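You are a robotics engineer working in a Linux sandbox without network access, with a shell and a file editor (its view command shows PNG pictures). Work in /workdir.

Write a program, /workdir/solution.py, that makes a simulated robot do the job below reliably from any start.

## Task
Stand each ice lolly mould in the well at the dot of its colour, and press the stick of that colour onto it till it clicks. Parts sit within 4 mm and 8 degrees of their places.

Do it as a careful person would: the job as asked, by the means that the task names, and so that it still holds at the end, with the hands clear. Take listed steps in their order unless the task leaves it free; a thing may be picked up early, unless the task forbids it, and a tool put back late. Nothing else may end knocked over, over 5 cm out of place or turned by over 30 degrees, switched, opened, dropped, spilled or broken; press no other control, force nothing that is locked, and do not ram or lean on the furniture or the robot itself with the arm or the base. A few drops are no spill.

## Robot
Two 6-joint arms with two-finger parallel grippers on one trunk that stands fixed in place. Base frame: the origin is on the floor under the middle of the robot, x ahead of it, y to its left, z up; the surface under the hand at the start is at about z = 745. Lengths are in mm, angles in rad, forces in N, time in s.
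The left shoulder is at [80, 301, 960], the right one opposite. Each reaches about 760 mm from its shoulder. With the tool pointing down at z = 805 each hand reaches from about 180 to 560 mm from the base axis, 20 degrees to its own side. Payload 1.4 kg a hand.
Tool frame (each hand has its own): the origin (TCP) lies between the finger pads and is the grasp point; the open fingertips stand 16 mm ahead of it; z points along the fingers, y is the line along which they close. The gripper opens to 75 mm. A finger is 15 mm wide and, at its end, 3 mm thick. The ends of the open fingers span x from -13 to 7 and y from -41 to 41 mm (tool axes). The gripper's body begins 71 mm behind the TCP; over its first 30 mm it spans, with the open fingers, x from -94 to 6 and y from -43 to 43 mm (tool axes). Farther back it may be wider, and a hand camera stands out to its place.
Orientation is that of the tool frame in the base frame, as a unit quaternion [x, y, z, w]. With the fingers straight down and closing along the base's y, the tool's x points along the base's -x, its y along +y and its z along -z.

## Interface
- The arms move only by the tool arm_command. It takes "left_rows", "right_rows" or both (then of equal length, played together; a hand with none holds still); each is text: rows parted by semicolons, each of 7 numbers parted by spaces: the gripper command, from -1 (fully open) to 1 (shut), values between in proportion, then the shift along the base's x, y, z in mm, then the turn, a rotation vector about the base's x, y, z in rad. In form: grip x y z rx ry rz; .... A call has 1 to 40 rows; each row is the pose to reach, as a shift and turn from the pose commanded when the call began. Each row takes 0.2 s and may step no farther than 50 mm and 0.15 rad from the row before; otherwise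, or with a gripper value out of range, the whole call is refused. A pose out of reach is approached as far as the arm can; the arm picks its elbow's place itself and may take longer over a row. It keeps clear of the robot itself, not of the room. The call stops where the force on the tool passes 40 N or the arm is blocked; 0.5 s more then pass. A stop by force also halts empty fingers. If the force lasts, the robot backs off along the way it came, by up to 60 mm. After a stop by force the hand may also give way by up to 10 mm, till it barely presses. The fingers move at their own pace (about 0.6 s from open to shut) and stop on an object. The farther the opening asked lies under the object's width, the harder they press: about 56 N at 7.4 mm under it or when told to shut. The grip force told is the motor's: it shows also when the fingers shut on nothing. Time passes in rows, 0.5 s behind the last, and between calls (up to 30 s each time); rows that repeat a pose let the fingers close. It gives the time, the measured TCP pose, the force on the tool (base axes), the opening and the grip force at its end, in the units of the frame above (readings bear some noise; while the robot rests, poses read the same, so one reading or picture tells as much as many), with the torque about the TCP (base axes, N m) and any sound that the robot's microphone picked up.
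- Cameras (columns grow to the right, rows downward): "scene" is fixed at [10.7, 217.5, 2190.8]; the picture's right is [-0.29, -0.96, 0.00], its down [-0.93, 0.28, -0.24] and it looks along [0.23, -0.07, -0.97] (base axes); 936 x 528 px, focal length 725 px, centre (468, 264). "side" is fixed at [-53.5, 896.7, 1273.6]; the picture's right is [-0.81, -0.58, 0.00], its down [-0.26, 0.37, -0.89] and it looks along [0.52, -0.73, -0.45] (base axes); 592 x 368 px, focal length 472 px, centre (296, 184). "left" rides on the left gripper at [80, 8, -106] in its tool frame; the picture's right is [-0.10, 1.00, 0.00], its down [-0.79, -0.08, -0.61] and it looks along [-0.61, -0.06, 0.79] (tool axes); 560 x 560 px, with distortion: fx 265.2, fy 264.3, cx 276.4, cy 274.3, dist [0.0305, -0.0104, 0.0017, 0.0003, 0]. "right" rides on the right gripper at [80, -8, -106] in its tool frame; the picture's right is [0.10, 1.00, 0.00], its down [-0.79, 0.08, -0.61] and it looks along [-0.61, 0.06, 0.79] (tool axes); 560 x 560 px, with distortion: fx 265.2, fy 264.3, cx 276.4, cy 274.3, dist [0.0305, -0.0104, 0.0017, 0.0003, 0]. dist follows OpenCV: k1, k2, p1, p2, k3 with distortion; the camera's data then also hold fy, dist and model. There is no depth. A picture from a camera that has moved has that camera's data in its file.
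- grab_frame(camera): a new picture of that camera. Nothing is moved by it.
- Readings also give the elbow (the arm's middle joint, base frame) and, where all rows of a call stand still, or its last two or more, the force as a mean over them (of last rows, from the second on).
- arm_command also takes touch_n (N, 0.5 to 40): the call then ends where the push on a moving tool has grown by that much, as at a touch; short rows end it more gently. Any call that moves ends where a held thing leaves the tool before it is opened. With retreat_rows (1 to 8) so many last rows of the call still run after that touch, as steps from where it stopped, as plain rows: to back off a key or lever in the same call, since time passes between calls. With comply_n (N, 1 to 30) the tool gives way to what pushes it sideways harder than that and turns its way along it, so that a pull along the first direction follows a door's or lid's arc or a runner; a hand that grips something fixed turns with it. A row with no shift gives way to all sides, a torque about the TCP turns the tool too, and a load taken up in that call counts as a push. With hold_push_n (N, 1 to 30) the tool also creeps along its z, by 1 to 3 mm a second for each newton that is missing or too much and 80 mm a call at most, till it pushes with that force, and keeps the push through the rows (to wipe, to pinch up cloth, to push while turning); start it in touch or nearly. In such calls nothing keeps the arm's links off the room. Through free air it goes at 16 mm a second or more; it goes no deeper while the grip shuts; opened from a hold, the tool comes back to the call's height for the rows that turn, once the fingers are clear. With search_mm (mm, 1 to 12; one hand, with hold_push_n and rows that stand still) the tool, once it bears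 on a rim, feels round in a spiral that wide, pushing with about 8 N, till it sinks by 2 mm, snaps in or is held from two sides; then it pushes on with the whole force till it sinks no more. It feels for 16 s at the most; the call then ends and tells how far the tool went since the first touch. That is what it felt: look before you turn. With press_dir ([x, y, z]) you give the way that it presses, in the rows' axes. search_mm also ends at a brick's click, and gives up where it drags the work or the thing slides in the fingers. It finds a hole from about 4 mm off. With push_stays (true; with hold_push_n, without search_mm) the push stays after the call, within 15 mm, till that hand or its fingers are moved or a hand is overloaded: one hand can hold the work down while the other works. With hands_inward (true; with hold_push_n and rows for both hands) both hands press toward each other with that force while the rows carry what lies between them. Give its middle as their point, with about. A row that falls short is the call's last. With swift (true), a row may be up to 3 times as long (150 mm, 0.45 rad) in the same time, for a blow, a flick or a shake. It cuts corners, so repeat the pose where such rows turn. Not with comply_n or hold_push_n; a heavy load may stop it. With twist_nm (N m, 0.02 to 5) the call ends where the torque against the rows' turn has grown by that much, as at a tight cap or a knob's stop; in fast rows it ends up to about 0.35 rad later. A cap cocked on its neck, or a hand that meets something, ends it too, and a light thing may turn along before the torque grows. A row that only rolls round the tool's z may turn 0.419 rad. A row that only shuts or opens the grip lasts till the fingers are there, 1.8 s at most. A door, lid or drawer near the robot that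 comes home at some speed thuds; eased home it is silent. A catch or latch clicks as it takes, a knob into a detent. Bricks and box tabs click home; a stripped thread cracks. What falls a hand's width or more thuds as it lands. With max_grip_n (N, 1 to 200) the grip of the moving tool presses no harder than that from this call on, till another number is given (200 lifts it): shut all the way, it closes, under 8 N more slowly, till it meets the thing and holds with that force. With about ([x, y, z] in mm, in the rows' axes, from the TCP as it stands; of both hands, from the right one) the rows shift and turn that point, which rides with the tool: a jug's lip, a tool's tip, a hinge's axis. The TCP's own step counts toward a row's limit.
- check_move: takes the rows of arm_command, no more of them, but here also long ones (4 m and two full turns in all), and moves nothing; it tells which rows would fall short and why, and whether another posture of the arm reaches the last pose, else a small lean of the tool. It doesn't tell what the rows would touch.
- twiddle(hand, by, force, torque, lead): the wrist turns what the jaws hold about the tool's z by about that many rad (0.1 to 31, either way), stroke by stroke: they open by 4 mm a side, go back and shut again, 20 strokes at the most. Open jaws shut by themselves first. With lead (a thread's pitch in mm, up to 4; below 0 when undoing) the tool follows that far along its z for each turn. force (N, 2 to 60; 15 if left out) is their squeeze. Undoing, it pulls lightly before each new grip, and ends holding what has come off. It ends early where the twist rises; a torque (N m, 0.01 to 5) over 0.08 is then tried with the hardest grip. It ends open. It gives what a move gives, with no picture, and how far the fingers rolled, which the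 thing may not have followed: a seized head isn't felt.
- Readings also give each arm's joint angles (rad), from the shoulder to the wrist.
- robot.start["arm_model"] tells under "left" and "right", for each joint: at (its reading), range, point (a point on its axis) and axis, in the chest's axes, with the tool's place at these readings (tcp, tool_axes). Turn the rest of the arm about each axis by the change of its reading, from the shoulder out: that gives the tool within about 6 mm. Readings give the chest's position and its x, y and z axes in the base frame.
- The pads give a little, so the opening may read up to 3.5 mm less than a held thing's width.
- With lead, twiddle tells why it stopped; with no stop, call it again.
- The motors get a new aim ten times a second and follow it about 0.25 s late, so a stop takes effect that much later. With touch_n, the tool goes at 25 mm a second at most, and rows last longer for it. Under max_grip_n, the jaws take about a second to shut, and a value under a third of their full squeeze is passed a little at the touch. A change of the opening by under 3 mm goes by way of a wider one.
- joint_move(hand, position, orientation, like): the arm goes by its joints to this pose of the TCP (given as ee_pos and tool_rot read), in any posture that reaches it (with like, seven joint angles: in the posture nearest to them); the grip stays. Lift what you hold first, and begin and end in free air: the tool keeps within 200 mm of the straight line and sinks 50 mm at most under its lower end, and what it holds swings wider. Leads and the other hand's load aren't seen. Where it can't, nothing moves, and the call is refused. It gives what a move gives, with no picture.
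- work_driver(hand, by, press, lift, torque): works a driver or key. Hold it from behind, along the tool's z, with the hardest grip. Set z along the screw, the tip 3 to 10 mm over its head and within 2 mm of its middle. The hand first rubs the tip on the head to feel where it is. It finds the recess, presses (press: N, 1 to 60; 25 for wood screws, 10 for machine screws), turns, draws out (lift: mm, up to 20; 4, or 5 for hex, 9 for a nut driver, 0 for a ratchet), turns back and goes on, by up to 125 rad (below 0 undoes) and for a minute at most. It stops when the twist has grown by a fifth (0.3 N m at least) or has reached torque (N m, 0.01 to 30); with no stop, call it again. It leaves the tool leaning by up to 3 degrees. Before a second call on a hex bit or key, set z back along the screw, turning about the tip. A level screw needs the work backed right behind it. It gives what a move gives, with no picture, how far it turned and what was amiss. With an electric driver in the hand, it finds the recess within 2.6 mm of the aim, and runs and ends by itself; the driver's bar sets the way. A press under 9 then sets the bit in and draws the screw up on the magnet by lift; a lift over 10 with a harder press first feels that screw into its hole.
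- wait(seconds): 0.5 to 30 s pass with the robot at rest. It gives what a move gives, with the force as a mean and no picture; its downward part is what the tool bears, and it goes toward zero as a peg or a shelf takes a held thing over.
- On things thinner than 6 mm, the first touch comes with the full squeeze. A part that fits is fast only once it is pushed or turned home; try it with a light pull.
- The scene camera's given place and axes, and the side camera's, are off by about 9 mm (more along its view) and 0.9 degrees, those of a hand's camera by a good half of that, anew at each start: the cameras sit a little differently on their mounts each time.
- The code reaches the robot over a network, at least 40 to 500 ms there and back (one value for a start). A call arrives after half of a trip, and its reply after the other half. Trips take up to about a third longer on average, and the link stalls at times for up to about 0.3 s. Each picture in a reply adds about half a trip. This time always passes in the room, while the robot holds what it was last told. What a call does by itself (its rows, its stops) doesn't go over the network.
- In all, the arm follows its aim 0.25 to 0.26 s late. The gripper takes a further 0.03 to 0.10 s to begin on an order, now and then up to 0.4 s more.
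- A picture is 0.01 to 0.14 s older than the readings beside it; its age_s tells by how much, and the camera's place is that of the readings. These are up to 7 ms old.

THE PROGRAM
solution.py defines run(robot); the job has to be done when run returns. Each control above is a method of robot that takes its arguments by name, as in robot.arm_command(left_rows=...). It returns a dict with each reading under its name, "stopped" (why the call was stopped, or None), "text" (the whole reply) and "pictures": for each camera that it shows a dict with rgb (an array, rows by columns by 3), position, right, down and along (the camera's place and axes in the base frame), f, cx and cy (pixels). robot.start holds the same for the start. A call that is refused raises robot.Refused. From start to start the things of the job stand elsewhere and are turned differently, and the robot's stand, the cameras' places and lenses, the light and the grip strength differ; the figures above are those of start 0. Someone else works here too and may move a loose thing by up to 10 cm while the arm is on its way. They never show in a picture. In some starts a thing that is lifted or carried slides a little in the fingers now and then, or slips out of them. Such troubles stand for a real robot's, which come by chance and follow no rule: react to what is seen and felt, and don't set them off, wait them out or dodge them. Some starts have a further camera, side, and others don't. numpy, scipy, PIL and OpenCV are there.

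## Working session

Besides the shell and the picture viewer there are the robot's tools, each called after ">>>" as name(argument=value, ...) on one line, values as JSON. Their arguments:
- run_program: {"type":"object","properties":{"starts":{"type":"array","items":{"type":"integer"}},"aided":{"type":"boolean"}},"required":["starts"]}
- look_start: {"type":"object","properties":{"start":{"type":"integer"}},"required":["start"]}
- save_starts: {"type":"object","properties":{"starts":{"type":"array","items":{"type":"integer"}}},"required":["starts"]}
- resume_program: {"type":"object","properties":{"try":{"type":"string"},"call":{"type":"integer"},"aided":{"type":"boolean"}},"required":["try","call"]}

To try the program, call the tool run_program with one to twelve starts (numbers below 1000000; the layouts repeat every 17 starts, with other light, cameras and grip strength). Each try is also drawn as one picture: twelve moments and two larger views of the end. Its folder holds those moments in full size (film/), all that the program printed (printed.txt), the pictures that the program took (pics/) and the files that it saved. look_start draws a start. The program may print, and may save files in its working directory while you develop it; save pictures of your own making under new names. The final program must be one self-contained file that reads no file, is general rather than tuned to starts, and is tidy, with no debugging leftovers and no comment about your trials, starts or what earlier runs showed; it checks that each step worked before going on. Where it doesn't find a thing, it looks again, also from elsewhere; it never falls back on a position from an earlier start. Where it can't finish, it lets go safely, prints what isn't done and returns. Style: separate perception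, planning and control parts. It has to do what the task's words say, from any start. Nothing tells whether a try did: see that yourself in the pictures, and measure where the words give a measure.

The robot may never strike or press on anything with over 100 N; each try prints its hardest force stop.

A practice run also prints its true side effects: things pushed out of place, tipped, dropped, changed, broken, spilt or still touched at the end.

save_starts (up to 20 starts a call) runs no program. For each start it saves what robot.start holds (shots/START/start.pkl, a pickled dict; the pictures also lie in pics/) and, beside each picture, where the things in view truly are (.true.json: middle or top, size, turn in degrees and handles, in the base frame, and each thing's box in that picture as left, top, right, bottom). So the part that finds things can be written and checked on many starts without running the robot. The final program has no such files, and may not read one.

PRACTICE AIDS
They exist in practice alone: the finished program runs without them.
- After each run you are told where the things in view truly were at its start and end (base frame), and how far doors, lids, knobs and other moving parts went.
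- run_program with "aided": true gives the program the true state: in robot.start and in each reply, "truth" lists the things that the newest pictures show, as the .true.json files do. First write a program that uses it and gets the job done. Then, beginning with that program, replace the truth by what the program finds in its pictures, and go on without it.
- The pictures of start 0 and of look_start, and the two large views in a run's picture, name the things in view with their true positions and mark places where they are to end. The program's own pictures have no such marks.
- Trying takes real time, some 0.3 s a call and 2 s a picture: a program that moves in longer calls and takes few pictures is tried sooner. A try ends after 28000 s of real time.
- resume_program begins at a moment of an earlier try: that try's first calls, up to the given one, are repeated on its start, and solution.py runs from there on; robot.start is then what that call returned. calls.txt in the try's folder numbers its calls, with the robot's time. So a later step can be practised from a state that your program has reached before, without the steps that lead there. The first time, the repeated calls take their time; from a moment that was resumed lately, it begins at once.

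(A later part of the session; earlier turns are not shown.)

```bash
cd /workdir && cat src/dims.py src/b_shapes.py src/f_grasps.py
```

```text
MOULD = dict(x=27.0, y=41.0, r=7.6, height=72.0, foot_x=19.5, foot_y=33.5, foot_r=6.0, wall=2.4)
STICK = dict(x=29.1, y=42.9, r=8.6, flange=2.75, plug_x=21.7, plug_y=34.8, plug_r=5.3, plug=6.0, chamfer=1.5,
             blade_x=3.6, blade_y=11.85, blade=54.6, point=3.9, point_y=7.7,
             grip_x=10.6, grip_y=23.5, neck_y=18.7, grip_r=2.4, grip=36.5, ear_r=4.2, ear_y=8.6, ear_z=34.5)
STAND = dict(x=248.0, y=83.7, r=17.3, base=5.6, floor=10.0, plate=10.0, height=36.0, pitch=46.1, well_x=31.5, well_y=45.6, well_r=11.8,
             wall=3.8, dot_y=-31.6, dot_r=6.6)
TRAY = dict(x=189.5, y=220.3, r=16.5, rim=9.0, flare=0.3)
RACK = dict(x=190.0, y=221.5, r=18.0, rim=10.0, flare=1.0, row=50.0, deck=46.0, front=76.0, back=76.0, height=60.0, hole_r=7.0)
LEAFLET = dict(x=420.0, y=149.0, height=265.0)
# ======================================================================================
# Shapes: the things of the job and the gripper, each a set of convex blocks
# ======================================================================================

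COLOURS = ("red", "orange", "yellow", "green", "blue")
#DIMS


def rounded(width, depth, radius, z, x=0.0, y=0.0, steps=4):
    """Outline of a rounded rectangle at height z, counter-clockwise."""
    arcs = []
    for k, (sx, sy) in enumerate(((1, 1), (-1, 1), (-1, -1), (1, -1))):
        a = (k + np.linspace(0, 1, steps)) * np.pi / 2
        arcs.append(np.c_[x + sx * (width / 2 - radius) + radius * np.cos(a),
                          y + sy * (depth / 2 - radius) + radius * np.sin(a), np.full(steps, z)])
    return np.vstack(arcs)


def circle(radius, x, y, z):
    a = np.arange(16) * np.pi / 8
    return np.c_[x + radius * np.cos(a), y + radius * np.sin(a), np.full(16, z)]


def box(xs, ys, zs):
    return np.array(list(itertools.product(xs, ys, zs)), float)


def points_along(a, b, spacing):
    n = max(1, round(np.linalg.norm(b - a) / spacing))
    return a + (b - a) * ((np.arange(n) + 0.5) / n)[:, None]


class Block:
    """Convex hull of some corners, with its face planes and its edges."""

    def __init__(self, *corners):
        corners = np.vstack(corners)
        hull = ConvexHull(corners)
        self.corners, self.triangles = corners[hull.vertices], corners[hull.simplices]
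        self.centre = (corners.min(0) + corners.max(0)) / 2
        self.radius = np.linalg.norm(corners - self.centre, axis=1).max()
        _, first, face = np.unique(hull.equations.round(4) + 0.0, axis=0, return_index=True, return_inverse=True)
        self.planes = hull.equations[first]
        self.edges = []
        for i, (simplex, neighbours) in enumerate(zip(hull.simplices, hull.neighbors)):
            for k, j in enumerate(neighbours):
                if j > i and face[i] != face[j]:
                    a, b = corners[np.delete(simplex, k)]
                    self.edges.append((a, b, hull.equations[i, :3], hull.equations[j, :3]))


class Shape:
    """Blocks, with points on the edges that a picture can show.

    A block's outline counts where nothing of the same shape lies behind it. A loop is a line
    on a face that looks up: (corners, feature, +1 if the feature is inside else -1).
    """

    def __init__(self, blocks, feature, spacing, loops=(), outlined=None):
        self.blocks, self.feature, self.spacing = blocks, feature, spacing
        self.corners = np.vstack([b.corners for b in blocks])
        self.low, self.high = self.corners.min(0), self.corners.max(0)
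        self.centre = (self.low + self.high) / 2
        self.radius = np.linalg.norm(self.corners - self.centre, axis=1).max()
        rows, features = [], []
        for block in blocks if outlined is None else outlined:
            index = blocks.index(block) if block in blocks else len(blocks)
            for a, b, n1, n2 in block.edges:
                for p in points_along(a, b, spacing):
                    rows.append([*p, *unit(b - a), *n1, *n2, *unit(n1 + n2), index])
                    features.append(feature)
        for corners, loop_feature, sense in loops:
            for a, b in zip(corners, np.roll(corners, -1, 0)):
                along = unit(b - a)
                for p in points_along(a, b, spacing):
                    rows.append([*p, *along, *UP, *UP, *(sense * np.cross(along, UP)), -1])
                    features.append(loop_feature)
        rows = np.array(rows).reshape(-1, 16)
        self.points, self.tangents, self.face1, self.face2, self.outward = np.split(rows[:, :15], 5, 1)
        self.owner, self.features = rows[:, 15].astype(int), np.array(features)

    def exact_distance(self, points):
        points = points.astype(np.float32)
        return np.min([(b.planes[:, :3].astype(np.float32) @ points.T + b.planes[:, 3:].astype(np.float32)).max(0) for b in self.blocks], 0)

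    @cached_property
    def field(self):
        """A grid of distances to the surface, with its first corner and its cell size."""
        cell = max(1.0, float(np.prod(self.high - self.low + 30) / 1e6) ** (1 / 3))
        axes = [np.arange(a - 15, b + 15 + cell, cell) for a, b in zip(self.low, self.high)]
        layers = np.stack(np.meshgrid(*axes, indexing="ij", copy=False), -1, dtype=np.float32)
        grid = np.array([self.exact_distance(layer.reshape(-1, 3)) for layer in layers]).reshape(layers.shape[:3])
        return grid, layers[0, 0, 0].copy(), cell

    def distance(self, points):
        grid, corner, cell = self.field
        index, beyond = 0, 0
        for axis, size in enumerate(grid.shape):
            place = (points[..., axis] - corner[axis]) / cell
            inside = np.clip(place, 0, size - 1)
            index, beyond = index * size + (inside + 0.5).astype(np.int32), beyond + (place - inside) ** 2
        near = grid.ravel()[index]
        return np.where(beyond > 0, np.sqrt(near ** 2 + cell ** 2 * beyond), near)

    @cached_property
    def cloud(self):
        """Points all over the surface, about as far apart as the edge points are."""
        points = []
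        for block in self.blocks:
            for a, b, c in block.triangles:
                n = int(max(np.linalg.norm(u - v) for u, v in ((a, b), (b, c), (c, a))) / self.spacing * 2) + 1
                i, j = np.triu_indices(n + 1)
                points.append(a + np.outer(i / n, b - a) + np.outer(1 - j / n, c - a))
        points = np.vstack([self.corners, *points])
        points = points[self.exact_distance(points) > -0.2]
        return points[np.sort(np.unique(np.rint(points / max(self.spacing, 3.0)), axis=0, return_index=True)[1])].astype(np.float32)


def make_mould(d):
    blocks = [Block(rounded(d["foot_x"], d["foot_y"], d["foot_r"], 0), rounded(d["x"], d["y"], d["r"], d["height"]))]
    mouth = rounded(d["x"] - 2 * d["wall"], d["y"] - 2 * d["wall"], d["r"] - d["wall"], d["height"])
    return Shape(blocks, "own", 2.0, [(mouth, "light", -1)])


def make_stick(d):
    """The origin is the middle of the flange's underside; z runs toward the handle."""
    ball = np.array([v for v in itertools.product((-1, 0, 1), repeat=3) if 0 < np.abs(v).sum() < 3], float)
    blocks = [
        Block(rounded(d["x"], d["y"], d["r"], 0), rounded(d["x"], d["y"], d["r"], d["flange"])),
        Block(rounded(d["plug_x"], d["plug_y"], d["plug_r"], 0),
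              rounded(d["plug_x"], d["plug_y"], d["plug_r"], d["chamfer"] - d["plug"]),
              rounded(d["plug_x"] - 2 * d["chamfer"], d["plug_y"] - 2 * d["chamfer"], d["plug_r"] - d["chamfer"], -d["plug"])),
        Block(rounded(d["blade_x"], d["blade_y"], 1.2, -d["plug"], steps=3),
              rounded(d["blade_x"], d["blade_y"], 1.2, d["point"] - d["blade"], steps=3),
              rounded(d["blade_x"] - 1, d["point_y"], 0.7, -d["blade"], steps=3)),
        Block(rounded(d["grip_x"], d["neck_y"], d["grip_r"], d["flange"], steps=3),
              rounded(d["grip_x"], d["grip_y"], d["grip_r"], d["grip"] - 2, steps=3),
              rounded(d["grip_x"] - 3, d["grip_y"] - 3, d["grip_r"] - 1.5, d["grip"], steps=3))]
    blocks += [Block(unit(ball) * d["ear_r"] + (0, s * d["ear_y"], d["ear_z"])) for s in (-1, 1)]
    return Shape(blocks, "own", 2.0)


def make_stand(d):
    blocks = [Block(rounded(d["x"], d["y"], d["r"], d["base"]), rounded(d["x"], d["y"], d["r"], d["plate"]))]
    loops = []
    for k in range(5):
        x = (k - 2) * d["pitch"]
        top = rounded(d["well_x"], d["well_y"], d["well_r"], d["height"], x)
        blocks.append(Block(rounded(d["well_x"], d["well_y"], d["well_r"], d["plate"], x), top))
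        mouth = rounded(d["well_x"] - 2 * d["wall"], d["well_y"] - 2 * d["wall"], d["well_r"] - d["wall"], d["height"], x)
        loops += [(top, "light", 1), (mouth, "light", -1), (circle(d["dot_r"], x, d["dot_y"], d["plate"] + 0.3), "pale", -1)]
    return Shape(blocks, "pale", 4.0, loops, outlined=blocks[:1])


def tray_blocks(d):
    """The hull of a tray, and the blocks of its floor and rim."""
    def outline(inset, z, steps=4):
        return rounded(d["x"] - 2 * inset, d["y"] - 2 * inset, d["r"] - inset, z, steps=steps)

    blocks = [Block(outline(5, 0), outline(5, 4))]
    rim = outline(3, 0, 3)
    for a, b in zip(rim, np.roll(rim, -1, 0)):
        across = 1.5 * np.cross(unit(b - a), UP)
        blocks.append(Block([p + s * across + z * UP for p in (a, b) for s in (-1, 1) for z in (3, d["rim"])]))
    return Block(outline(0, d["rim"]), outline(d["flare"], 1)), blocks


def make_tray(d):
    hull, blocks = tray_blocks(d)
    return Shape(blocks, "teal", 6.0, outlined=[hull])


def make_rack(d):
    """A tray with two bridges, whose holes hold sticks upright."""
    hull, blocks = tray_blocks(d)
    loops = []
    for y, half, holes in ((-d["row"], d["front"], (-50, 0, 50)), (d["row"], d["back"], (-25, 25))):
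        ys = (y - d["deck"] / 2, y + d["deck"] / 2)
        blocks.append(Block(box((-half, half), ys, (d["height"] - 3, d["height"]))))
        blocks += [Block(box((s * half, s * (half - 3)), ys, (4, d["height"] - 3))) for s in (-1, 1)]
        loops.append((box((-half, half), ys, [d["height"]])[[0, 2, 3, 1]], "light", 1))
        loops += [(circle(d["hole_r"], x, y, d["height"]), "light", -1) for x in holes]
    return Shape(blocks, "pale", 5.0, loops, outlined=[hull])


def make_leaflet(d):
    """A board that leans back on a prop; the origin is under its lower edge."""
    half = d["x"] / 2
    board = np.array([(-half, 0, 2), (half, 0, 2), (half, d["y"], d["height"]), (-half, d["y"], d["height"])])
    return Shape([Block(board, box((-half, half), (0, d["y"]), [0]))], "pale", 10.0, [(board, "pale", 1)], outlined=[])


MOULD_SHAPE, STICK_SHAPE, STAND_SHAPE = make_mould(MOULD), make_stick(STICK), make_stand(STAND)
TRAY_SHAPE, RACK_SHAPE, LEAFLET_SHAPE = make_tray(TRAY), make_rack(RACK), make_leaflet(LEAFLET)

# Sections through a finger: height along the tool's z, least x, greatest x, thickness.
FINGER = ((16, -5.8, 4.2, 3.3), (10, -11.5, 5.4, 3.5), (0, -20, 5.3, 5.4), (-12, -27.6, 5.4, 7.4), (-24, -35, 6.5, 11.2),
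          (-34, -44.3, 6.5, 15.5), (-52, -94, 7, 23), (-64, -94, 7, 25))
OPEN = 75.0
MOUNTS = {"left": from_vector([79.5, 7.7, -105.3, -0.4968, -0.5475, 1.6022]),
          "right": from_vector([79.6, -7.85, -106.0, -0.5334, -0.4838, 1.4150])}


def finger_blocks(sign, gap=0.0):
    sections = [box((back, front), sign * (gap / 2 + np.array([0.6, thick])), [z]) for z, back, front, thick in FINGER]
    return [Block(a, b) for a, b in zip(sections, sections[1:])]


def rod(a, b, radius):
    axis = unit(np.subtract(b, a))
    u = unit(np.cross(axis, (0.3, 0.9, 0.1)))
    ring = circle(radius, 0, 0, 0)[::2, :2] @ np.array([u, np.cross(axis, u)])
    return Block(ring + a, ring + b)


def solid(spacing, *blocks):
    return Shape(list(blocks), "dark", spacing, outlined=[])


def make_open_fingers():
    fingers = [finger_blocks(sign, OPEN) for sign in (-1, 1)]
    return Shape(fingers[0] + fingers[1], "dark", 2.0, outlined=fingers[0][:5] + fingers[1][:5])


OPEN_FINGERS = make_open_fingers()
TIP_SHAPES = {sign: solid(3.0, *finger_blocks(sign)[:3]) for sign in (-1, 1)}
ROOT_SHAPES = {sign: solid(7.0, *finger_blocks(sign)[3:]) for sign in (-1, 1)}
PALM_SHAPE = solid(13.0, Block(box((-94, 8), (-50, 50), (-84, -58))), rod((-44, 0, -84), (-44, 0, -195), 32))
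CAMERA_SHAPES = {h: solid(8.0, Block(carry(MOUNTS[h], box((-11, 11), (-11, 11), (-23, 0)))), rod((-20, 0, -117), (85, 8 * SIDE[h], -115), 6))
                 for h in HANDS}
LINK_SHAPES = {h: {1: solid(30.0, rod((0, 0, -45), (0, 0, UPPER_ARM + 45), 56)),
                   2: solid(25.0, rod((-35, 0, 45), (280, 0, 60), 52)),
                   3: solid(20.0, Block(box((-42, 42), (-42, 42), (-40, 35))), rod((-45, 0, -74), (85, 0, -74), 36))}
               for h in HANDS}
SHELF_SHAPE = solid(40.0, Block(box((0, 160), (-450, 450), (700, 870))))
UNSEEN_SHAPE = solid(40.0, Block(box((170, 860), (-750, 750), (700, 860))), Block(box((620, 860), (-750, 750), (700, 1020))))
WALL_X = 860.0


def gripper_bodies(hand, T, gap, margin=0.0):
    """The gripper's bodies (shape, pose, margin); the margin is least at the fingertips."""
    bodies = [(PALM_SHAPE, T, margin + 3), (CAMERA_SHAPES[hand], T, margin + 3)]
    for sign in (-1, 1):
        finger = T @ pose(p=np.multiply.outer(gap, (0, sign / 2, 0)))
        bodies += [(TIP_SHAPES[sign], finger, margin), (ROOT_SHAPES[sign], finger, margin + 1)]
    return bodies


def link_bodies(hand, joints, margin=0.0):
    frames = link_frames(hand, joints)
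    return [(shape, frames[k], margin + 8) for k, shape in LINK_SHAPES[hand].items()]
# ======================================================================================
# Planning: clearances and grasps
# ======================================================================================

# A pair of faces to pinch: closing axis, width, two corners of the range of the pinch point, cost,
# and how far the fingers may be rolled off narrow faces before they tip the part over.
Hold = namedtuple("Hold", "axis width first last cost tipping", defaults=[np.inf])
HOLDS = {"mould": (Hold(0, 27.0, (0, -3, 52), (0, 3, 64), 0.0), Hold(1, 41.0, (0, 0, 52), (0, 0, 64), 0.4),
                   Hold(0, 23.0, (0, 0, 8), (0, 0, 40), 1.0), Hold(1, 37.0, (0, 0, 8), (0, 0, 40), 1.2)),
         "stick": (Hold(0, 10.6, (0, -3, 17), (0, 3, 31), 0.0), Hold(1, 24.0, (0, 0, 14), (0, 0, 32), 1.0, 0.42),
                   Hold(1, 42.9, (-2, 0, 1), (2, 0, 2), 0.8), Hold(0, 29.1, (0, -8, 1), (0, 8, 2), 1.0),
                   Hold(0, 3.6, (0, -2, -50), (0, 2, -14), 0.3), Hold(1, 11.9, (0, 0, -48), (0, 0, -14), 0.6, 0.3),
                   Hold(2, 8.75, (-6, 18, -1.6), (6, 19.5, -1.6), 1.5), Hold(2, 8.75, (8, -15, -1.6), (11, 15, -1.6), 1.5)),
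         "rack": (Hold(1, 46.0, (-20, 50, 58.5), (20, 50, 58.5), 0.0),)}
SEATING_HOLDS = 2
PASSING_HOLDS = {"mould": (2, 3), "stick": (4, 5)}
CLOSING_AXES = np.array([turn(2, np.pi / 2), np.eye(4), turn(0, np.pi / 2)])
STANDOFF = 55.0
HALF_TURN = turn(2, np.pi)
IMPOSSIBLE = 100.0

# A grasp's genes: hold, mirrored, flipped, pinch point (3 shares), swing round the closing axis, how far the
# pinch point lies ahead of the TCP, two angles by which the fingers are off the faces, and the spare opening.
GENE_LOW = np.array([0, 0, 0, 0, 0, 0, -7.0, 0, -0.7, -0.7, 7])
GENE_HIGH = np.array([9, 1, 1, 1, 1, 1, 14.0, 12.5, 0.7, 0.7, 32])
GENE_STEP = np.array([0, 0, 0, 0.25, 0.25, 0.18, 0.14, 2.0, 0.1, 0.12, 3.0])
GRASP = np.dtype([("pose", float, (4, 4)), ("held", float, (4, 4)), ("width", float), ("opening", float), ("cost", float),
                  ("hold", int), ("genes", float, len(GENE_STEP))])


def clearance(bodies, obstacles, enough=25.0, hopeless=-6.0):
    """For bodies with arrays of poses, the least gap to the obstacles, up to enough; a wider overlap counts as deeper."""
    count = max(len(T) for _, T, _ in [*bodies, *obstacles] if T.ndim == 3)
    least = np.full(count, enough)
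    for shape, T, margin in sorted(bodies, key=lambda body: body[0].radius):
        for other, U, other_margin in obstacles:
            relative = np.broadcast_to(inv(U) @ T, (count, 4, 4))
            rough = other.distance(carry(relative, shape.centre[None])[:, 0]) - shape.radius - margin - other_margin
            near = np.flatnonzero((rough < least) & (least > hopeless))
            for some in np.array_split(near, len(near) // 200 + 1) if len(near) else ():
                gaps = other.distance(carry(relative[some].astype(np.float32), shape.cloud))
                least[some] = np.minimum(least[some], gaps.min(1) - 0.1 * (gaps < -0.5).sum(1) - margin - other_margin)
    return least


def table_clearance(bodies):
    """For bodies with arrays of poses, the least gap to the table and to the wall behind it."""
    gaps = []
    for shape, T, margin in bodies:
        corners = carry(T, shape.corners)
        gaps.append(np.minimum(corners[..., 2].min(-1) - TABLE_Z, WALL_X - corners[..., 0].max(-1)) - margin)
    return np.min(gaps, 0)


def shortfall(value, wanted, cost):
    """A cost that grows from 0 at the wanted value to the given cost at 0."""
    return cost * np.maximum(1 - value / wanted, 0) ** 2


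def barrier(value, least, slope=1.0):
    """A cost that rules out values under the least, and still tells how far under they are."""
    return np.where(value < least, IMPOSSIBLE + slope * (least - value), 0)


def make_grasps(kind, genes):
    """The tool's pose in the part's frame as the fingers shut, and once they have drawn the part square."""
    genes = np.clip(genes, GENE_LOW, GENE_HIGH)
    hold = genes[:, 0].astype(int)
    axis, width, first, last, cost, tipping = (np.array(column)[hold] for column in zip(*HOLDS[kind]))
    mirrored, flipped, shares, (swing, ahead, lean, twist, spare) = genes[:, 1], genes[:, 2], genes[:, 3:6], genes[:, 6:].T
    square = (turn(2, np.pi * mirrored) @ pose(p=first + shares * (last - first)) @ CLOSING_AXES[axis]
              @ turn(1, swing) @ pose(POINT_DOWN) @ turn(2, np.pi * flipped))
    back = pose(p=np.outer(ahead, -UP) + (2, 0, 0))
    grasps = np.zeros(len(genes), GRASP)
    grasps["pose"], grasps["held"] = square @ turn(0, lean) @ turn(2, twist) @ back, square @ back
    grasps["width"], grasps["opening"], grasps["hold"], grasps["genes"] = width, np.minimum(width + spare, OPEN), hold, genes
    grasps["cost"] = cost + 0.6 * (ahead / 12) ** 4 + 0.3 * ((shares - 0.5) ** 2).sum(1) + 9 * (lean ** 2 + twist ** 2) + 0.01 * spare
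    grasps["cost"] += 5 * ramp(np.abs(grasps["pose"][:, 0, 1]) / tipping, 0.4, 1.2) ** 2
    return grasps


def own_cost(kind, grasps):
    """The fingers have to pass by the part itself, and pinch nothing but the faces meant."""
    part = [(SHAPES[kind], np.eye(4), 0)]
    pinching = clearance(gripper_bodies("left", grasps["held"], grasps["width"] + 8), part, 4.0)
    passing = np.min([clearance(gripper_bodies("left", grasps["pose"] @ shift(z=-back), grasps["opening"]), part, 8.0) for back in (0, 10, 24)], 0)
    return barrier(pinching, 1.4) + shortfall(pinching, 3, 3) + barrier(passing, 1.8) + shortfall(np.maximum(passing, 0), 8, 5)


@lru_cache(None)
def grasps_of(kind, askew=False):
    """Grasps all round a part, square to its faces or askew."""
    random, count = np.random.default_rng(3), 24000 if askew else 5000
    genes = random.uniform(GENE_LOW, GENE_HIGH, (count, len(GENE_STEP)))
    genes[:, :3] = random.integers(0, (len(HOLDS[kind]), 2, 2), (count, 3))
    genes[:, 6], genes[:, 7] = random.uniform(0, 2 * np.pi, count), random.uniform(4, 12, count)
    genes[:, 8:10] *= 0.85 * askew
    genes[:, 10] = random.uniform(9, 21, count) + 12 * np.abs(genes[:, 8:10]).sum(1)
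    grasps = make_grasps(kind, genes)
    grasps["cost"] += own_cost(kind, grasps)
    return grasps[grasps["cost"] < IMPOSSIBLE]


def grasp_as_held(part, width):
    """The grasp that a hand really has on a part."""
    grasp = np.zeros(1, GRASP)
    grasp["pose"] = grasp["held"] = inv(part.local)
    grasp["width"], grasp["opening"] = width, width + 12
    pinch = carry(grasp["held"], np.array([[-2.0, 0, 7]]))[0, 0]
    grasp["hold"] = np.argmin([np.linalg.norm(pinch - np.clip(pinch, h.first, h.last)) + abs(width - h.width)
                               + 40 * (1 - abs(grasp["held"][0, h.axis, 1])) for h in HOLDS[part.kind]])
    return grasp[0]


def holds_at(part, gap, angle=np.pi):
    """The tool poses, in a held part's frame, that fit the fingers' gap and lie within an angle of the supposed one."""
    grasps, supposed = grasps_of(part.kind), inv(part.local)
    mm, turned = apart(supposed, grasps["held"])
    return np.concatenate([supposed[None], grasps["held"][(np.abs(grasps["width"] - gap - 1) < 4) & (turned <= angle) & (mm < 30 * angle)]])


def varied(grasps, count, angle=0.45):
    """The cheapest grasps that differ from each other."""
    grasps, chosen = grasps[np.argsort(grasps["cost"], kind="stable")], []
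    left = np.ones(len(grasps), bool)
    while left.any() and len(chosen) < count:
        chosen.append(left.argmax())
        best = grasps["pose"][chosen[-1]]
        cosine = ((grasps["pose"][:, :3, :3] * best[:3, :3]).sum((1, 2)) - 1) / 2
        left &= (cosine < np.cos(angle)) | (np.linalg.norm(grasps["pose"][:, :3, 3] - best[:3, 3], axis=1) > 16)
    return grasps[chosen]


def climb(random, genes, cost_of, step, rounds, brood=14):
    """Improves each row of genes by random changes that grow smaller; gives the genes and their costs."""
    genes, costs, rows = genes.copy(), cost_of(genes), np.arange(len(genes))
    for size in np.geomspace(1, 0.3, rounds):
        shape = (len(genes), brood, genes.shape[1])
        tried = genes[:, None] + size * step * random.normal(size=shape) * (random.random(shape) < 0.55)
        tried_costs = cost_of(tried.reshape(-1, shape[2])).reshape(shape[:2])
        best = tried_costs.argmin(1)
        better = tried_costs[rows, best] < costs
        genes[better], costs[better] = tried[rows, best][better], tried_costs[rows, best][better]
    return genes, costs
```

```bash
cd /workdir && cat src/g_planner.py
```

```text
# ======================================================================================
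# Planning: routes, picks, hand-overs and places
# ======================================================================================

PARKED = {h: inverse(h, tool_pose((185, 540 * s, 1010), rad(62 * s), rad(12)))[0] for h, s in SIDE.items()}
PARKED_LOADED = {h: inverse(h, tool_pose((310, 80 + 300 * s, 920), rad(20 * s), rad(12)))[0] for h, s in SIDE.items()}
EASY_JOINTS = np.array([0.0, 0.2, 0.1, -0.9, 0.0, 0.0])
JOINT_LEVERS = np.array([450, 450, 350, 220, 180, 110])
ENTRY_HEIGHT = {"mould": 88.0, "stick": 98.0}
MOST_LEAN = {"mould": 1.3, "stick": 0.8}
SPARE = 10.0
LEAST_GAPS = (1.5, 0.5, -1.5)
HANDOVER_COST, ASIDE_COST = 4.0, 8.0
LIFT_STEP = np.array([8, 8, 5, 0.14, 0.14, 0.2] * 2 + [14])

Pick = namedtuple("Pick", "hand grasp cost least")
Seating = namedtuple("Seating", "way cost")
Handover = namedtuple("Handover", "grasp meeting cost")
Laying = namedtuple("Laying", "place cost")
Shifting = namedtuple("Shifting", "hand grasp way cost")
Raking = namedtuple("Raking", "grasp way cost")


class Planner:
    """Chooses poses and paths from what the world model holds; it moves nothing."""

    def __init__(self, world):
        self.world = world
        self.random, self.failures = np.random.default_rng(1), []
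        self.turns = pose(Rotation.random(1500, random_state=2).as_matrix())

    # ---- what an arm can do

    def reach(self, hand, poses):
        """True joint angles for tool poses, and the room that they and their readings leave."""
        joints, room = inverse(hand, poses)
        return joints, np.minimum(room, joint_room(joints - self.world.tools[hand].offsets))

    def obstacles(self, *without):
        world = self.world
        things = [t for t in world.fixtures + world.parts if t.found and t not in without and t.parent not in without]
        room = [(SHELF_SHAPE, np.eye(4), 4)] + [(UNSEEN_SHAPE, np.eye(4), 0)] * (not world.surveyed)
        return [(t.shape, t.pose, 0 if t.sure else 6) for t in things] + room

    def gaps(self, bodies, obstacles, enough=12.0):
        return np.minimum(clearance(bodies, obstacles, enough), table_clearance(bodies))

    def arm_gaps(self, hand, joints, opening, obstacles, enough=12.0):
        bodies = gripper_bodies(hand, forward(hand, joints), opening) + link_bodies(hand, joints)[1:]
        return self.gaps(bodies, obstacles, enough)

    def rate_stations(self, hand, stations, obstacles, least):
        """The cost of going through some stations (tool poses, opening), for each of an array of options."""
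        solved = [self.reach(hand, poses) for poses, _ in stations]
        room = np.min([r for _, r in solved], 0)
        gap = np.min([table_clearance(gripper_bodies(hand, poses, opening)) for poses, opening in stations], 0)
        for (joints, _), (_, opening) in zip(solved, stations):
            alive = (gap > least - 3) & (room > 0)
            gap[~alive] -= 1
            if alive.any():
                gap[alive] = np.minimum(gap[alive], self.arm_gaps(hand, joints[alive], np.broadcast_to(opening, gap.shape)[alive], obstacles, 8.0))
        awkward = (((solved[0][0] - EASY_JOINTS) / (9, 2, 3, 1.5, 1.3, 3)) ** 2).sum(-1)
        return (barrier(room, 0.03, 100) + shortfall(np.maximum(room, 0), 0.25, 1.5) + awkward
                + barrier(gap, least, 2) + shortfall(np.maximum(gap, least), 8, 4))

    # ---- routes through free air

    def route(self, hand, goal, opening, cautious):
        """Joint angles that lead from the present ones to the goal, clear of everything; or None.

        A cautious route keeps over the height of the loose things, which may have been moved, and keeps a load over the table.
        """
        world, tool = self.world, self.world.tools[hand]
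        obstacles = self.obstacles(*world.held(hand)) + world.arm_bodies(OTHER[hand])
        load = [(p.shape, inv(tool.pose) @ p.pose) for part in world.held(hand) for p in (part, *world.riders(part))]

        def gaps(joints):
            gap = self.arm_gaps(hand, joints, opening, obstacles, 22.0)
            for shape, local in load:
                gap = np.minimum(gap, self.gaps([(shape, forward(hand, joints) @ local, 0)], obstacles, 22.0))
            return gap

        def length(a, b):
            return np.linalg.norm((a - b) * JOINT_LEVERS, axis=-1)

        def heights(joints):
            T = forward(hand, joints)
            return table_clearance(gripper_bodies(hand, T, opening) + [(shape, T @ local, 0) for shape, local in load])

        ends = np.array([tool.joints, goal])
        end_gaps, end_heights, end_places = gaps(ends), heights(ends), forward(hand, ends)[:, :2, 3]
        low, high = np.minimum(end_places.min(0) - 15, (290, -250)), np.maximum(end_places.max(0) + 15, (700, 400))

        def passable(joints):
            away = length(joints[:, None], ends)
            clear = gaps(joints) >= np.minimum(20, (end_gaps - 1.5 + 0.2 * away).min(1))
            if cautious:
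                places = forward(hand, joints)[:, :2, 3]
                clear &= heights(joints) >= np.minimum(88, (end_heights - 4 + 0.25 * away).min(1))
                clear &= ((places > low) & (places < high)).all(1) | (not load)
            return clear

        nodes = [ends]
        for T in forward(hand, ends):
            inward = unit((SHOULDERS[hand] - T[:3, 3]) * (1, 1, 0))
            moves = [up * UP + back * inward for up in (0, 45, 100, 170) for back in (0, 60, 140)][1:] + [-b * T[:3, 2] for b in (40, 90)]
            nodes.append(inverse(hand, pose(p=moves) @ T)[0])
        mixed = np.linspace(*ends, 40) + self.random.normal(size=(40, 6)) * (0.3, 0.3, 0.3, 0.3, 0.2, 0.2) + (0, -0.35, 0.1, 0, 0, 0)
        nodes = np.vstack(nodes + [mixed, PARKED[hand]])
        nodes[2:] = np.clip(nodes[2:], JOINT_LOW + 0.1, JOINT_HIGH - 0.1)
        nodes = np.vstack([ends, nodes[2:][passable(nodes[2:])]])
        lengths, checked = length(nodes[:, None], nodes) + 25, set()
        for _ in range(150):
            previous = shortest_path(lengths, indices=1, return_predecessors=True)[1]
            if previous[0] < 0:
                return None
            way = [0]
            while way[-1] != 1:
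                way.append(previous[way[-1]])
            for i, j in zip(way, way[1:]):
                if (i, j) not in checked and not passable(np.linspace(nodes[i], nodes[j], int(lengths[i, j] / 14) + 2)).all():
                    lengths[i, j] = lengths[j, i] = 0
                    break
                checked.add((i, j))
            else:
                return nodes[way[1:]]
        return None

    def vantage(self, thing, eyes, goal=None):
        """An empty hand and its joint angles for a near, clear look at a thing, square to the looks from some eyes; or None.

        A held thing is looked at where it will be once its tool has got to the goal.
        """
        world, best = self.world, (np.inf, None)
        points = carry(thing.pose if goal is None else goal @ thing.local, thing.shape.cloud[::len(thing.shape.cloud) // 50])
        centre = (points.min(0) + points.max(0)) / 2
        yaw, tilt, roll, distance = (self.random.uniform(a, b, 4000) for a, b in ((-2.4, 2.4), (0, 1.4), (-1.6, 1.6), (190, 430)))
        sights = tool_pose((0, 0, 0), yaw, tilt) @ turn(2, roll)
        tools = pose(p=centre - (distance + thing.shape.radius - 50)[:, None] * sights[:, :3, 2]) @ sights @ turn(1, 0.27) @ shift(-80, 0, 106)
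        alike = sum((sights[:, :3, 2] @ unit(centre - eye)) ** 2 for eye in eyes)
        for hand in (h for h in HANDS if not world.held(h)):
            other = world.tools[OTHER[hand]]
            stations = [other.pose] if goal is None else [other.pose, goal @ shift(z=-STANDOFF), shift(z=-40) @ goal, goal]
            arms = [gripper_bodies(other.hand, T, other.gap, 10) + link_bodies(other.hand, inverse(other.hand, T)[0], 10) for T in stations]
            joints, room = self.reach(hand, tools)
            travel = np.linalg.norm((joints - world.tools[hand].joints) * JOINT_LEVERS, axis=1)
            costs = np.where(room > 0.1, distance / 100 + 3 * alike + travel / 1200, np.inf)
            costs[table_clearance(gripper_bodies(hand, tools, OPEN)) < 30] = np.inf
            order, clear = np.argsort(costs)[:np.isfinite(costs).sum()], []
            while len(order) and len(clear) < 30:
                some, order = order[:100], order[100:]
                bodies = gripper_bodies(hand, tools[some], OPEN) + link_bodies(hand, joints[some])[1:]
                clear += list(some[clearance(bodies, self.obstacles() + sum(arms, []), 23.0, 22.0) > 22])
            screens = world.bodies(thing) + [(shape, T, 2) for shape, T, _ in arms[-1]]
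            for k in clear[:50]:
                cost = costs[k] + 4 * blocked((tools[k] @ MOUNTS[hand])[:3, 3], points, screens).mean()
                best = min(best, (cost, (hand, joints[k])), key=lambda option: option[0])
        return best[1]

    # ---- picking up

    def rate_picks(self, part, hand, grasps, least):
        """The cost of reaching a part with each of the grasps; what failed before is shunned."""
        tools, obstacles = part.pose @ grasps["pose"], self.obstacles(part) + [(p.shape, p.pose, 0) for p in self.world.riders(part)]
        stations = [(tools @ shift(z=-back), grasps["opening"]) for back in (0, 14, 32, STANDOFF)]
        stations += [(tools, grasps["width"] + share * (grasps["opening"] - grasps["width"])) for share in (0, 0.5)]
        costs = self.rate_stations(hand, stations, obstacles, least)
        costs += shortfall(np.clip(self.reach(hand, shift(z=60) @ tools)[1], -0.1, 1), 0.1, 1.0)
        for failed in self.failures:
            mm, angle = apart(failed, tools)
            costs += 4 * np.exp(-(mm / 20) ** 2 - (angle / 0.5) ** 2)
        return costs

    def refine(self, part, hand, grasps, least, rounds, extra=lambda grasps: 0, step=GENE_STEP):
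        """The grasps, each changed a little to make its pick cheaper."""
        def cost_of(genes):
            tried = make_grasps(part.kind, genes)
            costs = tried["cost"] + self.rate_picks(part, hand, tried, least)
            near = costs < 1.14 * IMPOSSIBLE
            costs[~near] += 3 * IMPOSSIBLE
            if near.any():
                costs[near] += own_cost(part.kind, tried[near]) + extra(tried[near])
            return costs

        genes, costs = climb(self.random, grasps["genes"], cost_of, step, rounds)
        grasps = make_grasps(part.kind, genes)
        grasps["cost"] = costs
        return grasps

    def picks(self, part, hand, askew, least):
        """The grasps that a hand can take or nearly take on a part where it lies, with their costs."""
        grasps = grasps_of(part.kind, askew)
        tools = part.pose @ grasps["pose"]
        grasps = grasps[(self.reach(hand, tools)[1] > -0.15) & (table_clearance(gripper_bodies(hand, tools, grasps["opening"])) > -9)]
        if len(grasps):
            grasps["cost"] += self.rate_picks(part, hand, grasps, least)
        return grasps

    def lift(self, part, hand, T, local, width, slack, searches):
        """Tool poses from T on that draw a held part out from where it lies, and their cost; or None.

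        The genes are two shifts and turns about the TCP, and how far the way up then leans back toward the arm.
        The farther the part has come, the more room it wants. A part that is plugged into something goes straight out.
        """
        place, obstacles = T @ local, self.obstacles(part)
        axis = carry(place, np.outer(np.linspace(part.shape.low[2] + 8, part.shape.centre[2], 30), UP))
        around = [(shape, U, margin) for shape, U, margin in obstacles if place[2, 2] < 0.9 or shape.distance(carry(inv(U), axis)).min() > 0.5]
        plugged = len(around) < len(obstacles)
        way = 74 * (place[:3, 2] if plugged else UP)
        first_gap = min(2.0, self.gaps([(part.shape, place[None], 0)], around)[0])

        def legs(genes, counts):
            found = [np.broadcast_to(T, (len(genes), 1, 4, 4))]
            rise = np.c_[way - np.outer(np.abs(genes[:, 12]), unit(T[:3, 2] * (1, 1, 0))), np.zeros((len(genes), 3))]
            for move, count in zip((genes[:, :6], genes[:, 6:12], rise), counts):
                v, start = move[:, None] * np.linspace(0, 1, count + 1)[1:, None], found[-1][:, -1:]
                turned = Rotation.from_rotvec(v[..., 3:].reshape(-1, 3)).as_matrix().reshape(-1, count, 3, 3)
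                found.append(pose(turned @ start[..., :3, :3], start[..., :3, 3] + v[..., :3]))
            return np.concatenate(found[1:], 1)

        def cost_of(genes):
            tools = legs(genes, (6, 6, 14))
            joints, room = self.reach(hand, tools[:, 1::2])
            part_gaps = self.gaps([(part.shape, tools.reshape(-1, 4, 4) @ local, 0)], around, 7.0).reshape(len(genes), -1)
            gaps = self.arm_gaps(hand, joints.reshape(-1, 6), width, obstacles, 5.0).reshape(len(genes), -1)
            come = np.linalg.norm(carry(tools @ local - place, part.shape.centre[None])[..., 0, :], axis=-1)
            tight = np.maximum(np.minimum(first_gap + 0.25 * come, 7) - part_gaps, 0) ** 2
            faults = (np.maximum(first_gap - 1 - slack - part_gaps, 0).sum(1) + np.maximum(-slack - gaps, 0).sum(1)
                      + 200 * np.maximum(0.01 - room, 0).sum(1))
            return (barrier(-faults, 0) + 0.1 * tight.max(1) + 0.2 * tight.mean(1) + shortfall(np.maximum(gaps, 0), 5, 3).mean(1)
                    + shortfall(np.maximum(room.min(1), 0), 0.12, 1) + np.linalg.norm(genes / LIFT_STEP, axis=1) / 10)

        genes = np.outer((0,) if plugged else (0, 20, 45), np.eye(13)[12])
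        costs = cost_of(genes)
        for search in range(0 if plugged else searches):
            if costs.min() > 0.8 + search / searches:
                count, rounds = (6, 14) if search else (3, 5)
                tried = 2 * LIFT_STEP * self.random.normal(size=(30 * count, 13)) * (self.random.random((30 * count, 13)) < 0.5)
                tried = np.vstack([genes[:3], tried + 9 * np.eye(13)[2]])
                found, found_costs = climb(self.random, tried[np.argsort(cost_of(tried))[:count]], cost_of, LIFT_STEP, rounds, 10)
                genes, costs = np.vstack([genes, found]), np.append(costs, found_costs)
        return (legs(genes[[costs.argmin()]], (1, 1, 1))[0], costs.min()) if costs.min() < IMPOSSIBLE else None

    def options(self, part, hand, effort, finals):
        """Good grasps for a hand on a part, each with what it is likely to cost to get the part onto its seat."""
        least = LEAST_GAPS[effort]
        picks = np.concatenate([self.picks(part, hand, askew, least) for askew in (False, True)])
        if not len(picks):
            return picks
        seeds = varied(picks, 10)
        if effort:
            seeds = varied(self.refine(part, hand, varied(picks, 70, 0.3), least, 10, step=1.6 * GENE_STEP), 16, 0.2)
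        if not finals:
< truncated lines 254-281 >
...ck's grasp, fitted to what a near look has shown; or None."""
        genes = pick.grasp["genes"]
        grasp = self.refine(part, pick.hand, pick.grasp[None], pick.least - 0.5, 6,
                            lambda grasps: 0.15 * (((grasps["genes"] - genes) / (GENE_STEP + 1e-9)) ** 2).sum(1), 0.5 * GENE_STEP)[0]
        return grasp if grasp["cost"] < IMPOSSIBLE else None

    # ---- putting down

    def seatings(self, part, hand, grasps, least=1.5):
        """For each grasp, the cost of setting the part on its seat and which way round it then goes."""
        frame, local = self.world.seat(part)
        costs = np.full((2, len(grasps)), 2 * IMPOSSIBLE)
        fit = (grasps["hold"] < SEATING_HOLDS) & (grasps["held"][:, 2, 2] < -0.2)
        for k, way in enumerate(WAYS_ROUND if fit.any() else ()):
            tools, width = frame.pose @ local @ way @ grasps["held"][fit], grasps["width"][fit]
            stations = [(tools, width + SPARE)] + [(shift(z=h) @ tools, width) for h in (35, ENTRY_HEIGHT[part.kind])]
            stations += [(tools @ shift(z=-back), width + SPARE) for back in (15, 40)]
            lean = np.arccos(np.clip(-tools[:, 2, 2], -1, 1))
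            end_on = ramp(unit(tools[:, :3, :3] @ MOUNTS[hand][:3, 3])[:, 2], 0.88, 1)
            costs[k, fit] = (self.rate_stations(hand, stations, self.obstacles(part), least) + 1.5 * grasps["hold"][fit] + end_on
                             + 3 * (lean / MOST_LEAN[part.kind]) ** 2 + barrier(MOST_LEAN[part.kind] + 0.1 * (1.5 - least) - lean, 0))
        return costs.min(0), costs.argmin(0)

    def finals(self, part, hand):
        """The grasps with which a hand can set a part on its seat, with their costs."""
        grasps = grasps_of(part.kind)
        grasps = varied(grasps[grasps["hold"] < SEATING_HOLDS], 150, 0.12)
        grasps["cost"] += self.seatings(part, hand, grasps)[0]
        return grasps[grasps["cost"] < IMPOSSIBLE]

    def in_the_way(self, part):
        """The loose parts that lie where a part has to go."""
        frame, local = self.world.seat(part)
        path = [(part.shape, np.array([frame.pose @ local @ shift(z=z) for z in (0, 35, 70)]), 0)]
        return [other for other in self.world.parts if other.found and other is not part and other.parent is None
                and clearance(path, [(other.shape, other.pose, 0)]).min() < 14]

    def free_place(self, part, hand, grasp):
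        """A resting pose for a held part on a free spot of the table that both hands reach; or None."""
        rests = RESTS[part.kind]
        if part.kind == "stick":
            rests = rests[np.abs(rests[:, 2, 2]) < 0.5]
        rests = np.concatenate([rests, HALF_TURN @ rests, rests @ HALF_TURN])
        spots = np.array(list(itertools.product(range(250, 460, 40), range(-360, 480, 40), [0])), float)
        for shape, T, _ in self.world.bodies(part):
            spots = spots[shape.distance(carry(inv(T), spots + (TABLE_Z + 15) * UP)) > 68]
        poses = (pose(p=spots)[:, None] @ rests).reshape(-1, 4, 4)
        poses[:, 2, 3] += TABLE_Z + 1 - carry(poses, part.shape.corners[::2])[..., 2].min(1)
        centres = carry(poses, part.shape.centre[None])[:, 0]
        poses[:, :2, 3] += poses[:, :2, 3] - centres[:, :2]
        costs = np.linalg.norm(centres[:, :2] - (350, 0.5 * self.world.stand.pose[1, 3]), axis=1) / 90
        costs += (centres[:, 2] - TABLE_Z) / 4 if part.kind == "stick" else 8 * (poses[:, 2, 2] < 0.9)
        costs += barrier(self.reach(hand, poses @ grasp["held"])[1], 0.1)
        order = np.argsort(costs)[:min(6000, (costs < IMPOSSIBLE).sum())]
        order = order[table_clearance(gripper_bodies(hand, poses[order] @ grasp["held"], grasp["width"] + 16)) > 0][:300]
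        if not len(order):
            return None
        tools = poses[order] @ grasp["held"]
        stations = [(T, grasp["width"] + 16) for T in (tools, shift(z=50) @ tools, tools @ shift(z=-40))]
        costs = costs[order] + self.rate_stations(hand, stations, self.obstacles(part), 0)
        return poses[order[costs.argmin()]] if costs.min() < IMPOSSIBLE else None

    def way_down(self, part, hand):
        """The tool pose straight under the present one at which a held part or the gripper comes to rest on something."""
        tool = self.world.tools[hand]
        poses = pose(p=np.outer(np.arange(0, 400, 2), -UP)) @ tool.pose
        gaps = self.gaps(gripper_bodies(hand, poses, tool.gap) + [(part.shape, poses @ part.local, 0)], self.obstacles(part))
        return poses[np.argmax((gaps < 1) | (self.reach(hand, poses)[1] < 0.02))]

    # ---- moving the rack

    def shifting(self, place):
        """How a hand can carry the rack to a place, just over the table, with the turn last or first; or None."""
        rack, options = self.world.rack, []
        start, obstacles = on_table(rack.pose), self.obstacles(rack, *self.world.in_rack())
        least = min(10, clearance([(rack.shape, np.array([start, place]), 0)], obstacles).min() - 6)
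        for corner in (pose(start[:3, :3], place[:3, 3]), pose(place[:3, :3], start[:3, 3])):
            way = lines_through(start, [shift(z=6) @ T for T in (start, corner, place)] + [place], 25)
            for hand in HANDS if clearance([(rack.shape, way, 0)], obstacles).min() > least else ():
                grasps = varied(self.picks(rack, hand, False, LEAST_GAPS[0]), 60, 0.15)
                if len(grasps):
                    stations = [(place @ grasps["held"] @ shift(z=-back), grasps["opening"]) for back in (0, STANDOFF)]
                    stations += [(T @ grasps["held"], grasps["width"]) for T in way]
                    costs = grasps["cost"] + self.rate_stations(hand, stations, obstacles, LEAST_GAPS[0])
                    options.append(Shifting(hand, grasps[costs.argmin()], way, costs.min()))
        return min((option for option in options if option.cost < IMPOSSIBLE), key=lambda option: option.cost, default=None)

    def easing(self, part):
        """A shifting of the rack to a free spot that makes a part in it or by it much easier to pick; or None."""
        world, rack = self.world, self.world.rack
        pick = self.fetch(part, 0, True) if rack.found else None
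        limit, load, best = pick.cost - 2.5 if pick else 12.0, world.in_rack(), None
        spots = np.array(list(itertools.product((350, 390), range(-440, 200, 40), [TABLE_Z])), float)
        for shape, T, _ in world.bodies(rack, *load):
            spots = spots[shape.distance(carry(inv(T), spots + 15 * UP)) > rack.shape.radius + 12]
        spots = spots[np.argsort(np.linalg.norm(spots - rack.pose[:3, 3] - (0, -40, 0), axis=1))][:12:4]
        for spot in spots if rack.found else ():
            for yaw in (0, 50, -50, 90, -90, 140, -140) if part in load else (0,):
                place = pose(p=spot) @ turn(2, rad(yaw)) @ pose(on_table(rack.pose)[:3, :3])
                shifting = self.shifting(place) if limit > 1.5 else None
                if shifting:
                    with world.supposing([rack, *load], place @ inv(rack.pose)):
                        pick = self.fetch(part, 0, True, limit)
                    if pick:
                        limit, best = pick.cost - 1, shifting
            if best:
                break
        return best

    def restoring(self):
        """A shifting of the rack back to its place, or as near to it as there is room; or None."""
        places = (shift(x, y) @ self.world.rack_place for x, y in ((0, 0), (-15, 0), (0, -15), (0, 15), (-15, -15), (15, 0)))
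        return next(filter(None, map(self.shifting, places)), None)

    # ---- drawing a far part nearer with another part

    def too_far(self, part):
        nearest = min(np.linalg.norm((part.pose[:3, 3] - shoulder)[:2]) for shoulder in SHOULDERS.values())
        return part.sure and nearest > 690 and not self.fetch(part, 0, True, 7.0)

    def raking(self, far, rake, hand, grasps):
        """With which of the grasps and along which tool poses the rake's low end, set down behind a far part, draws it nearer; or None."""
        outward, count = far.pose[:3, 3] - SHOULDERS[hand], 6000
        ray = on_table(pose(p=far.pose[:3, 3]) @ turn(2, np.arctan2(outward[1], outward[0])))
        behind = carry(inv(ray) @ far.pose, far.shape.corners[np.abs(far.shape.corners[:, 2]) < 8])[:, 0].max() + 10
        grasps = grasps[self.random.integers(len(grasps), size=count)]
        yaw, tilt, roll = (self.random.uniform(a, b, count) for a, b in ((-0.35, 0.35), (0.6, 1.5), (-2, 2)))
        tools = tool_pose((0, 0, 0), yaw, tilt) @ turn(2, roll)
        points = carry(tools @ inv(grasps["held"]), rake.shape.cloud[::len(rake.shape.cloud) // 200])
        lowest = points[np.arange(count), points[..., 2].argmin(1)]
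        hook = np.where(points[..., 2] < lowest[:, 2:] + 12, points[..., 0], np.inf)
        near = hook.min(1)
        face = np.where(hook < near[:, None] + 6, points[..., 1], np.nan)
        left, right = np.nanmax(face, 1), np.nanmin(face, 1)
        tools[:, :3, 3] = np.c_[behind - near, -(left + right) / 2, 13 - lowest[:, 2]]
        ways = np.array([ray @ shift(x, 0, z) @ tools for x, z in ((-25, 50), (0, 26), (0, 0), (-40, 0), (-80, 0), (-80, 60))])
        costs = grasps["cost"] + ((lowest[:, 0] - near) / 10) ** 2 + shortfall(left - right, 25, 2)
        costs += 3 * ramp(np.abs((ways[2] @ inv(grasps["held"]))[:, 2, 2]), 0.8, 0.3)
        costs += self.rate_stations(hand, [(T, grasps["width"]) for T in ways], self.obstacles(rake), 4)
        for k in np.argsort(costs)[:min(20, (costs < IMPOSSIBLE).sum())]:
            moved = [(rake.shape, ways[:, k] @ inv(grasps["held"][k]), 0), (far.shape, ways[:, k] @ inv(ways[2, k]) @ far.pose, 0)]
            if clearance(moved, self.obstacles(rake, far))[2:].min() > 4:
                return Raking(grasps[k], ways[:, k], costs[k])
        return None

    def fetch_rake(self, far, rakes):
        """The best of some parts to draw a far part nearer with, and its pick; or None."""
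        options = []
        for rake, hand in itertools.product(rakes, HANDS):
            grasps = self.picks(rake, hand, False, LEAST_GAPS[0])
            grasps = varied(grasps[grasps["cost"] < 6], 25, 0.2)
            raking = len(grasps) and self.raking(far, rake, hand, grasps)
            grasp = raking.grasp if raking else None
            lift = raking and self.lift(rake, hand, rake.pose @ grasp["pose"], inv(grasp["pose"]), grasp["width"], -1, 1)
            if lift:
                options.append((raking.cost + lift[1] + 3 * rake.home, rake, Pick(hand, grasp, grasp["cost"] + lift[1], LEAST_GAPS[0])))
        return min(options, key=lambda option: option[0])[1:] if options else None

    # ---- from one hand to the other

    def takers(self, hand, grasp, options):
        """Those options for the other hand that keep clear of a hand's grasp, coming and going."""
        options = options[options["held"][:, :3, 2] @ grasp["held"][:3, 2] < 0.4]
        options["opening"] = np.minimum(options["width"] + 20, OPEN)
        gap = np.full(len(options), 12.0)
        for back, away in ((0, 0), (20, 0), (STANDOFF, 0), (0, 20), (0, 45)):
            alive = gap > 3
            if alive.any():
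                giving = gripper_bodies(hand, grasp["held"] @ shift(z=-away), grasp["width"] + (0 if back else 14))
                taking = gripper_bodies(OTHER[hand], options["held"][alive] @ shift(z=-back), options["width" if away else "opening"][alive])
                gap[alive] = np.minimum(gap[alive], clearance(taking, giving, 12.0, 3))
        options["cost"] += shortfall(gap, 11, 5)
        return options[gap > 3]

    def meeting(self, part, hand, grasp, taken):
        """A pose of the part in the air where both hands can hold it, and its cost; or None."""
        places = np.array(list(itertools.product((320, 390), (-90, 0, 90), (880, 940))), float)
        poses = (pose(p=places)[:, None] @ self.turns).reshape(-1, 4, 4)
        costs = (poses[:, 2, 3] - 880) / 200
        holds = ((hand, grasp["held"]), (OTHER[hand], taken["held"]))
        for (h, G), back in itertools.product(holds, (0, STANDOFF)):
            joints, room = self.reach(h, poses @ G @ shift(z=-back))
            costs = costs + 0.3 * (((joints - EASY_JOINTS) / (3, 2, 2, 1.5, 1.3, 2.2)) ** 2).sum(1)
            poses, costs = poses[room > 0.15], costs[room > 0.15]
        order = np.argsort(costs)[:80]
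        if not len(order):
            return None
        poses, costs, obstacles, arms = poses[order], costs[order], self.obstacles(part), {}
        for h, G in holds:
            joints = inverse(h, poses @ G)[0]
            arms[h] = (gripper_bodies(h, poses @ G, 40.0), link_bodies(h, joints))
            for back in (0, STANDOFF):
                costs += barrier(self.arm_gaps(h, inverse(h, poses @ G @ shift(z=-back))[0], 50.0, obstacles, 25.0), 20)
        for h in HANDS:
            costs += barrier(clearance(arms[h][1], arms[OTHER[h]][0] + arms[OTHER[h]][1]), 15)
        return (poses[costs.argmin()], costs.min()) if costs.min() < IMPOSSIBLE else None

    def handover(self, part, hand, grasp, count, finals):
        """The first of so many hand-overs that end in a grasp fit for the seat; or None."""
        options = finals[OTHER[hand]]
        if count > 1:
            spare = grasps_of(part.kind)
            options = varied(spare[np.isin(spare["hold"], PASSING_HOLDS[part.kind])], 120, 0.4)
        best = None
        for taken in varied(self.takers(hand, grasp, options), 4, 0.5):
            if best and taken["cost"] + HANDOVER_COST > best.cost:
                break
            rest = self.handover(part, OTHER[hand], taken, count - 1, finals) if count > 1 else Handover(None, None, 0)
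            meeting = rest and self.meeting(part, hand, grasp, taken)
            if meeting:
                found = Handover(taken, meeting[0], HANDOVER_COST - 1 + taken["cost"] + 0.5 * meeting[1] + rest.cost)
                best = found if best is None or found.cost < best.cost else best
        return best

    def onward(self, part, hand, aside=False):
        """What to do next with a held part: a Seating, a Handover or a Laying; or None."""
        grasp, moves = grasp_as_held(part, self.world.tools[hand].gap + 1), []
        if not aside:
            costs, ways = self.seatings(part, hand, grasp[None], 0.0)
            if costs[0] < IMPOSSIBLE:
                return Seating(WAYS_ROUND[ways[0]], costs[0])
        if self.world.entered(part):
            return None
        if not aside:
            finals = {h: self.finals(part, h) for h in HANDS}
            for count in (1, 2) if part.kind == "stick" or part.pose[2, 2] < 0.9 else ():
                move = None if moves else self.handover(part, hand, grasp, count, finals)
                moves += [move] * bool(move)
        if not moves:
            place = self.free_place(part, hand, grasp)
            moves += [Laying(place, ASIDE_COST)] * (place is not None)
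        return moves[0] if moves else None
```

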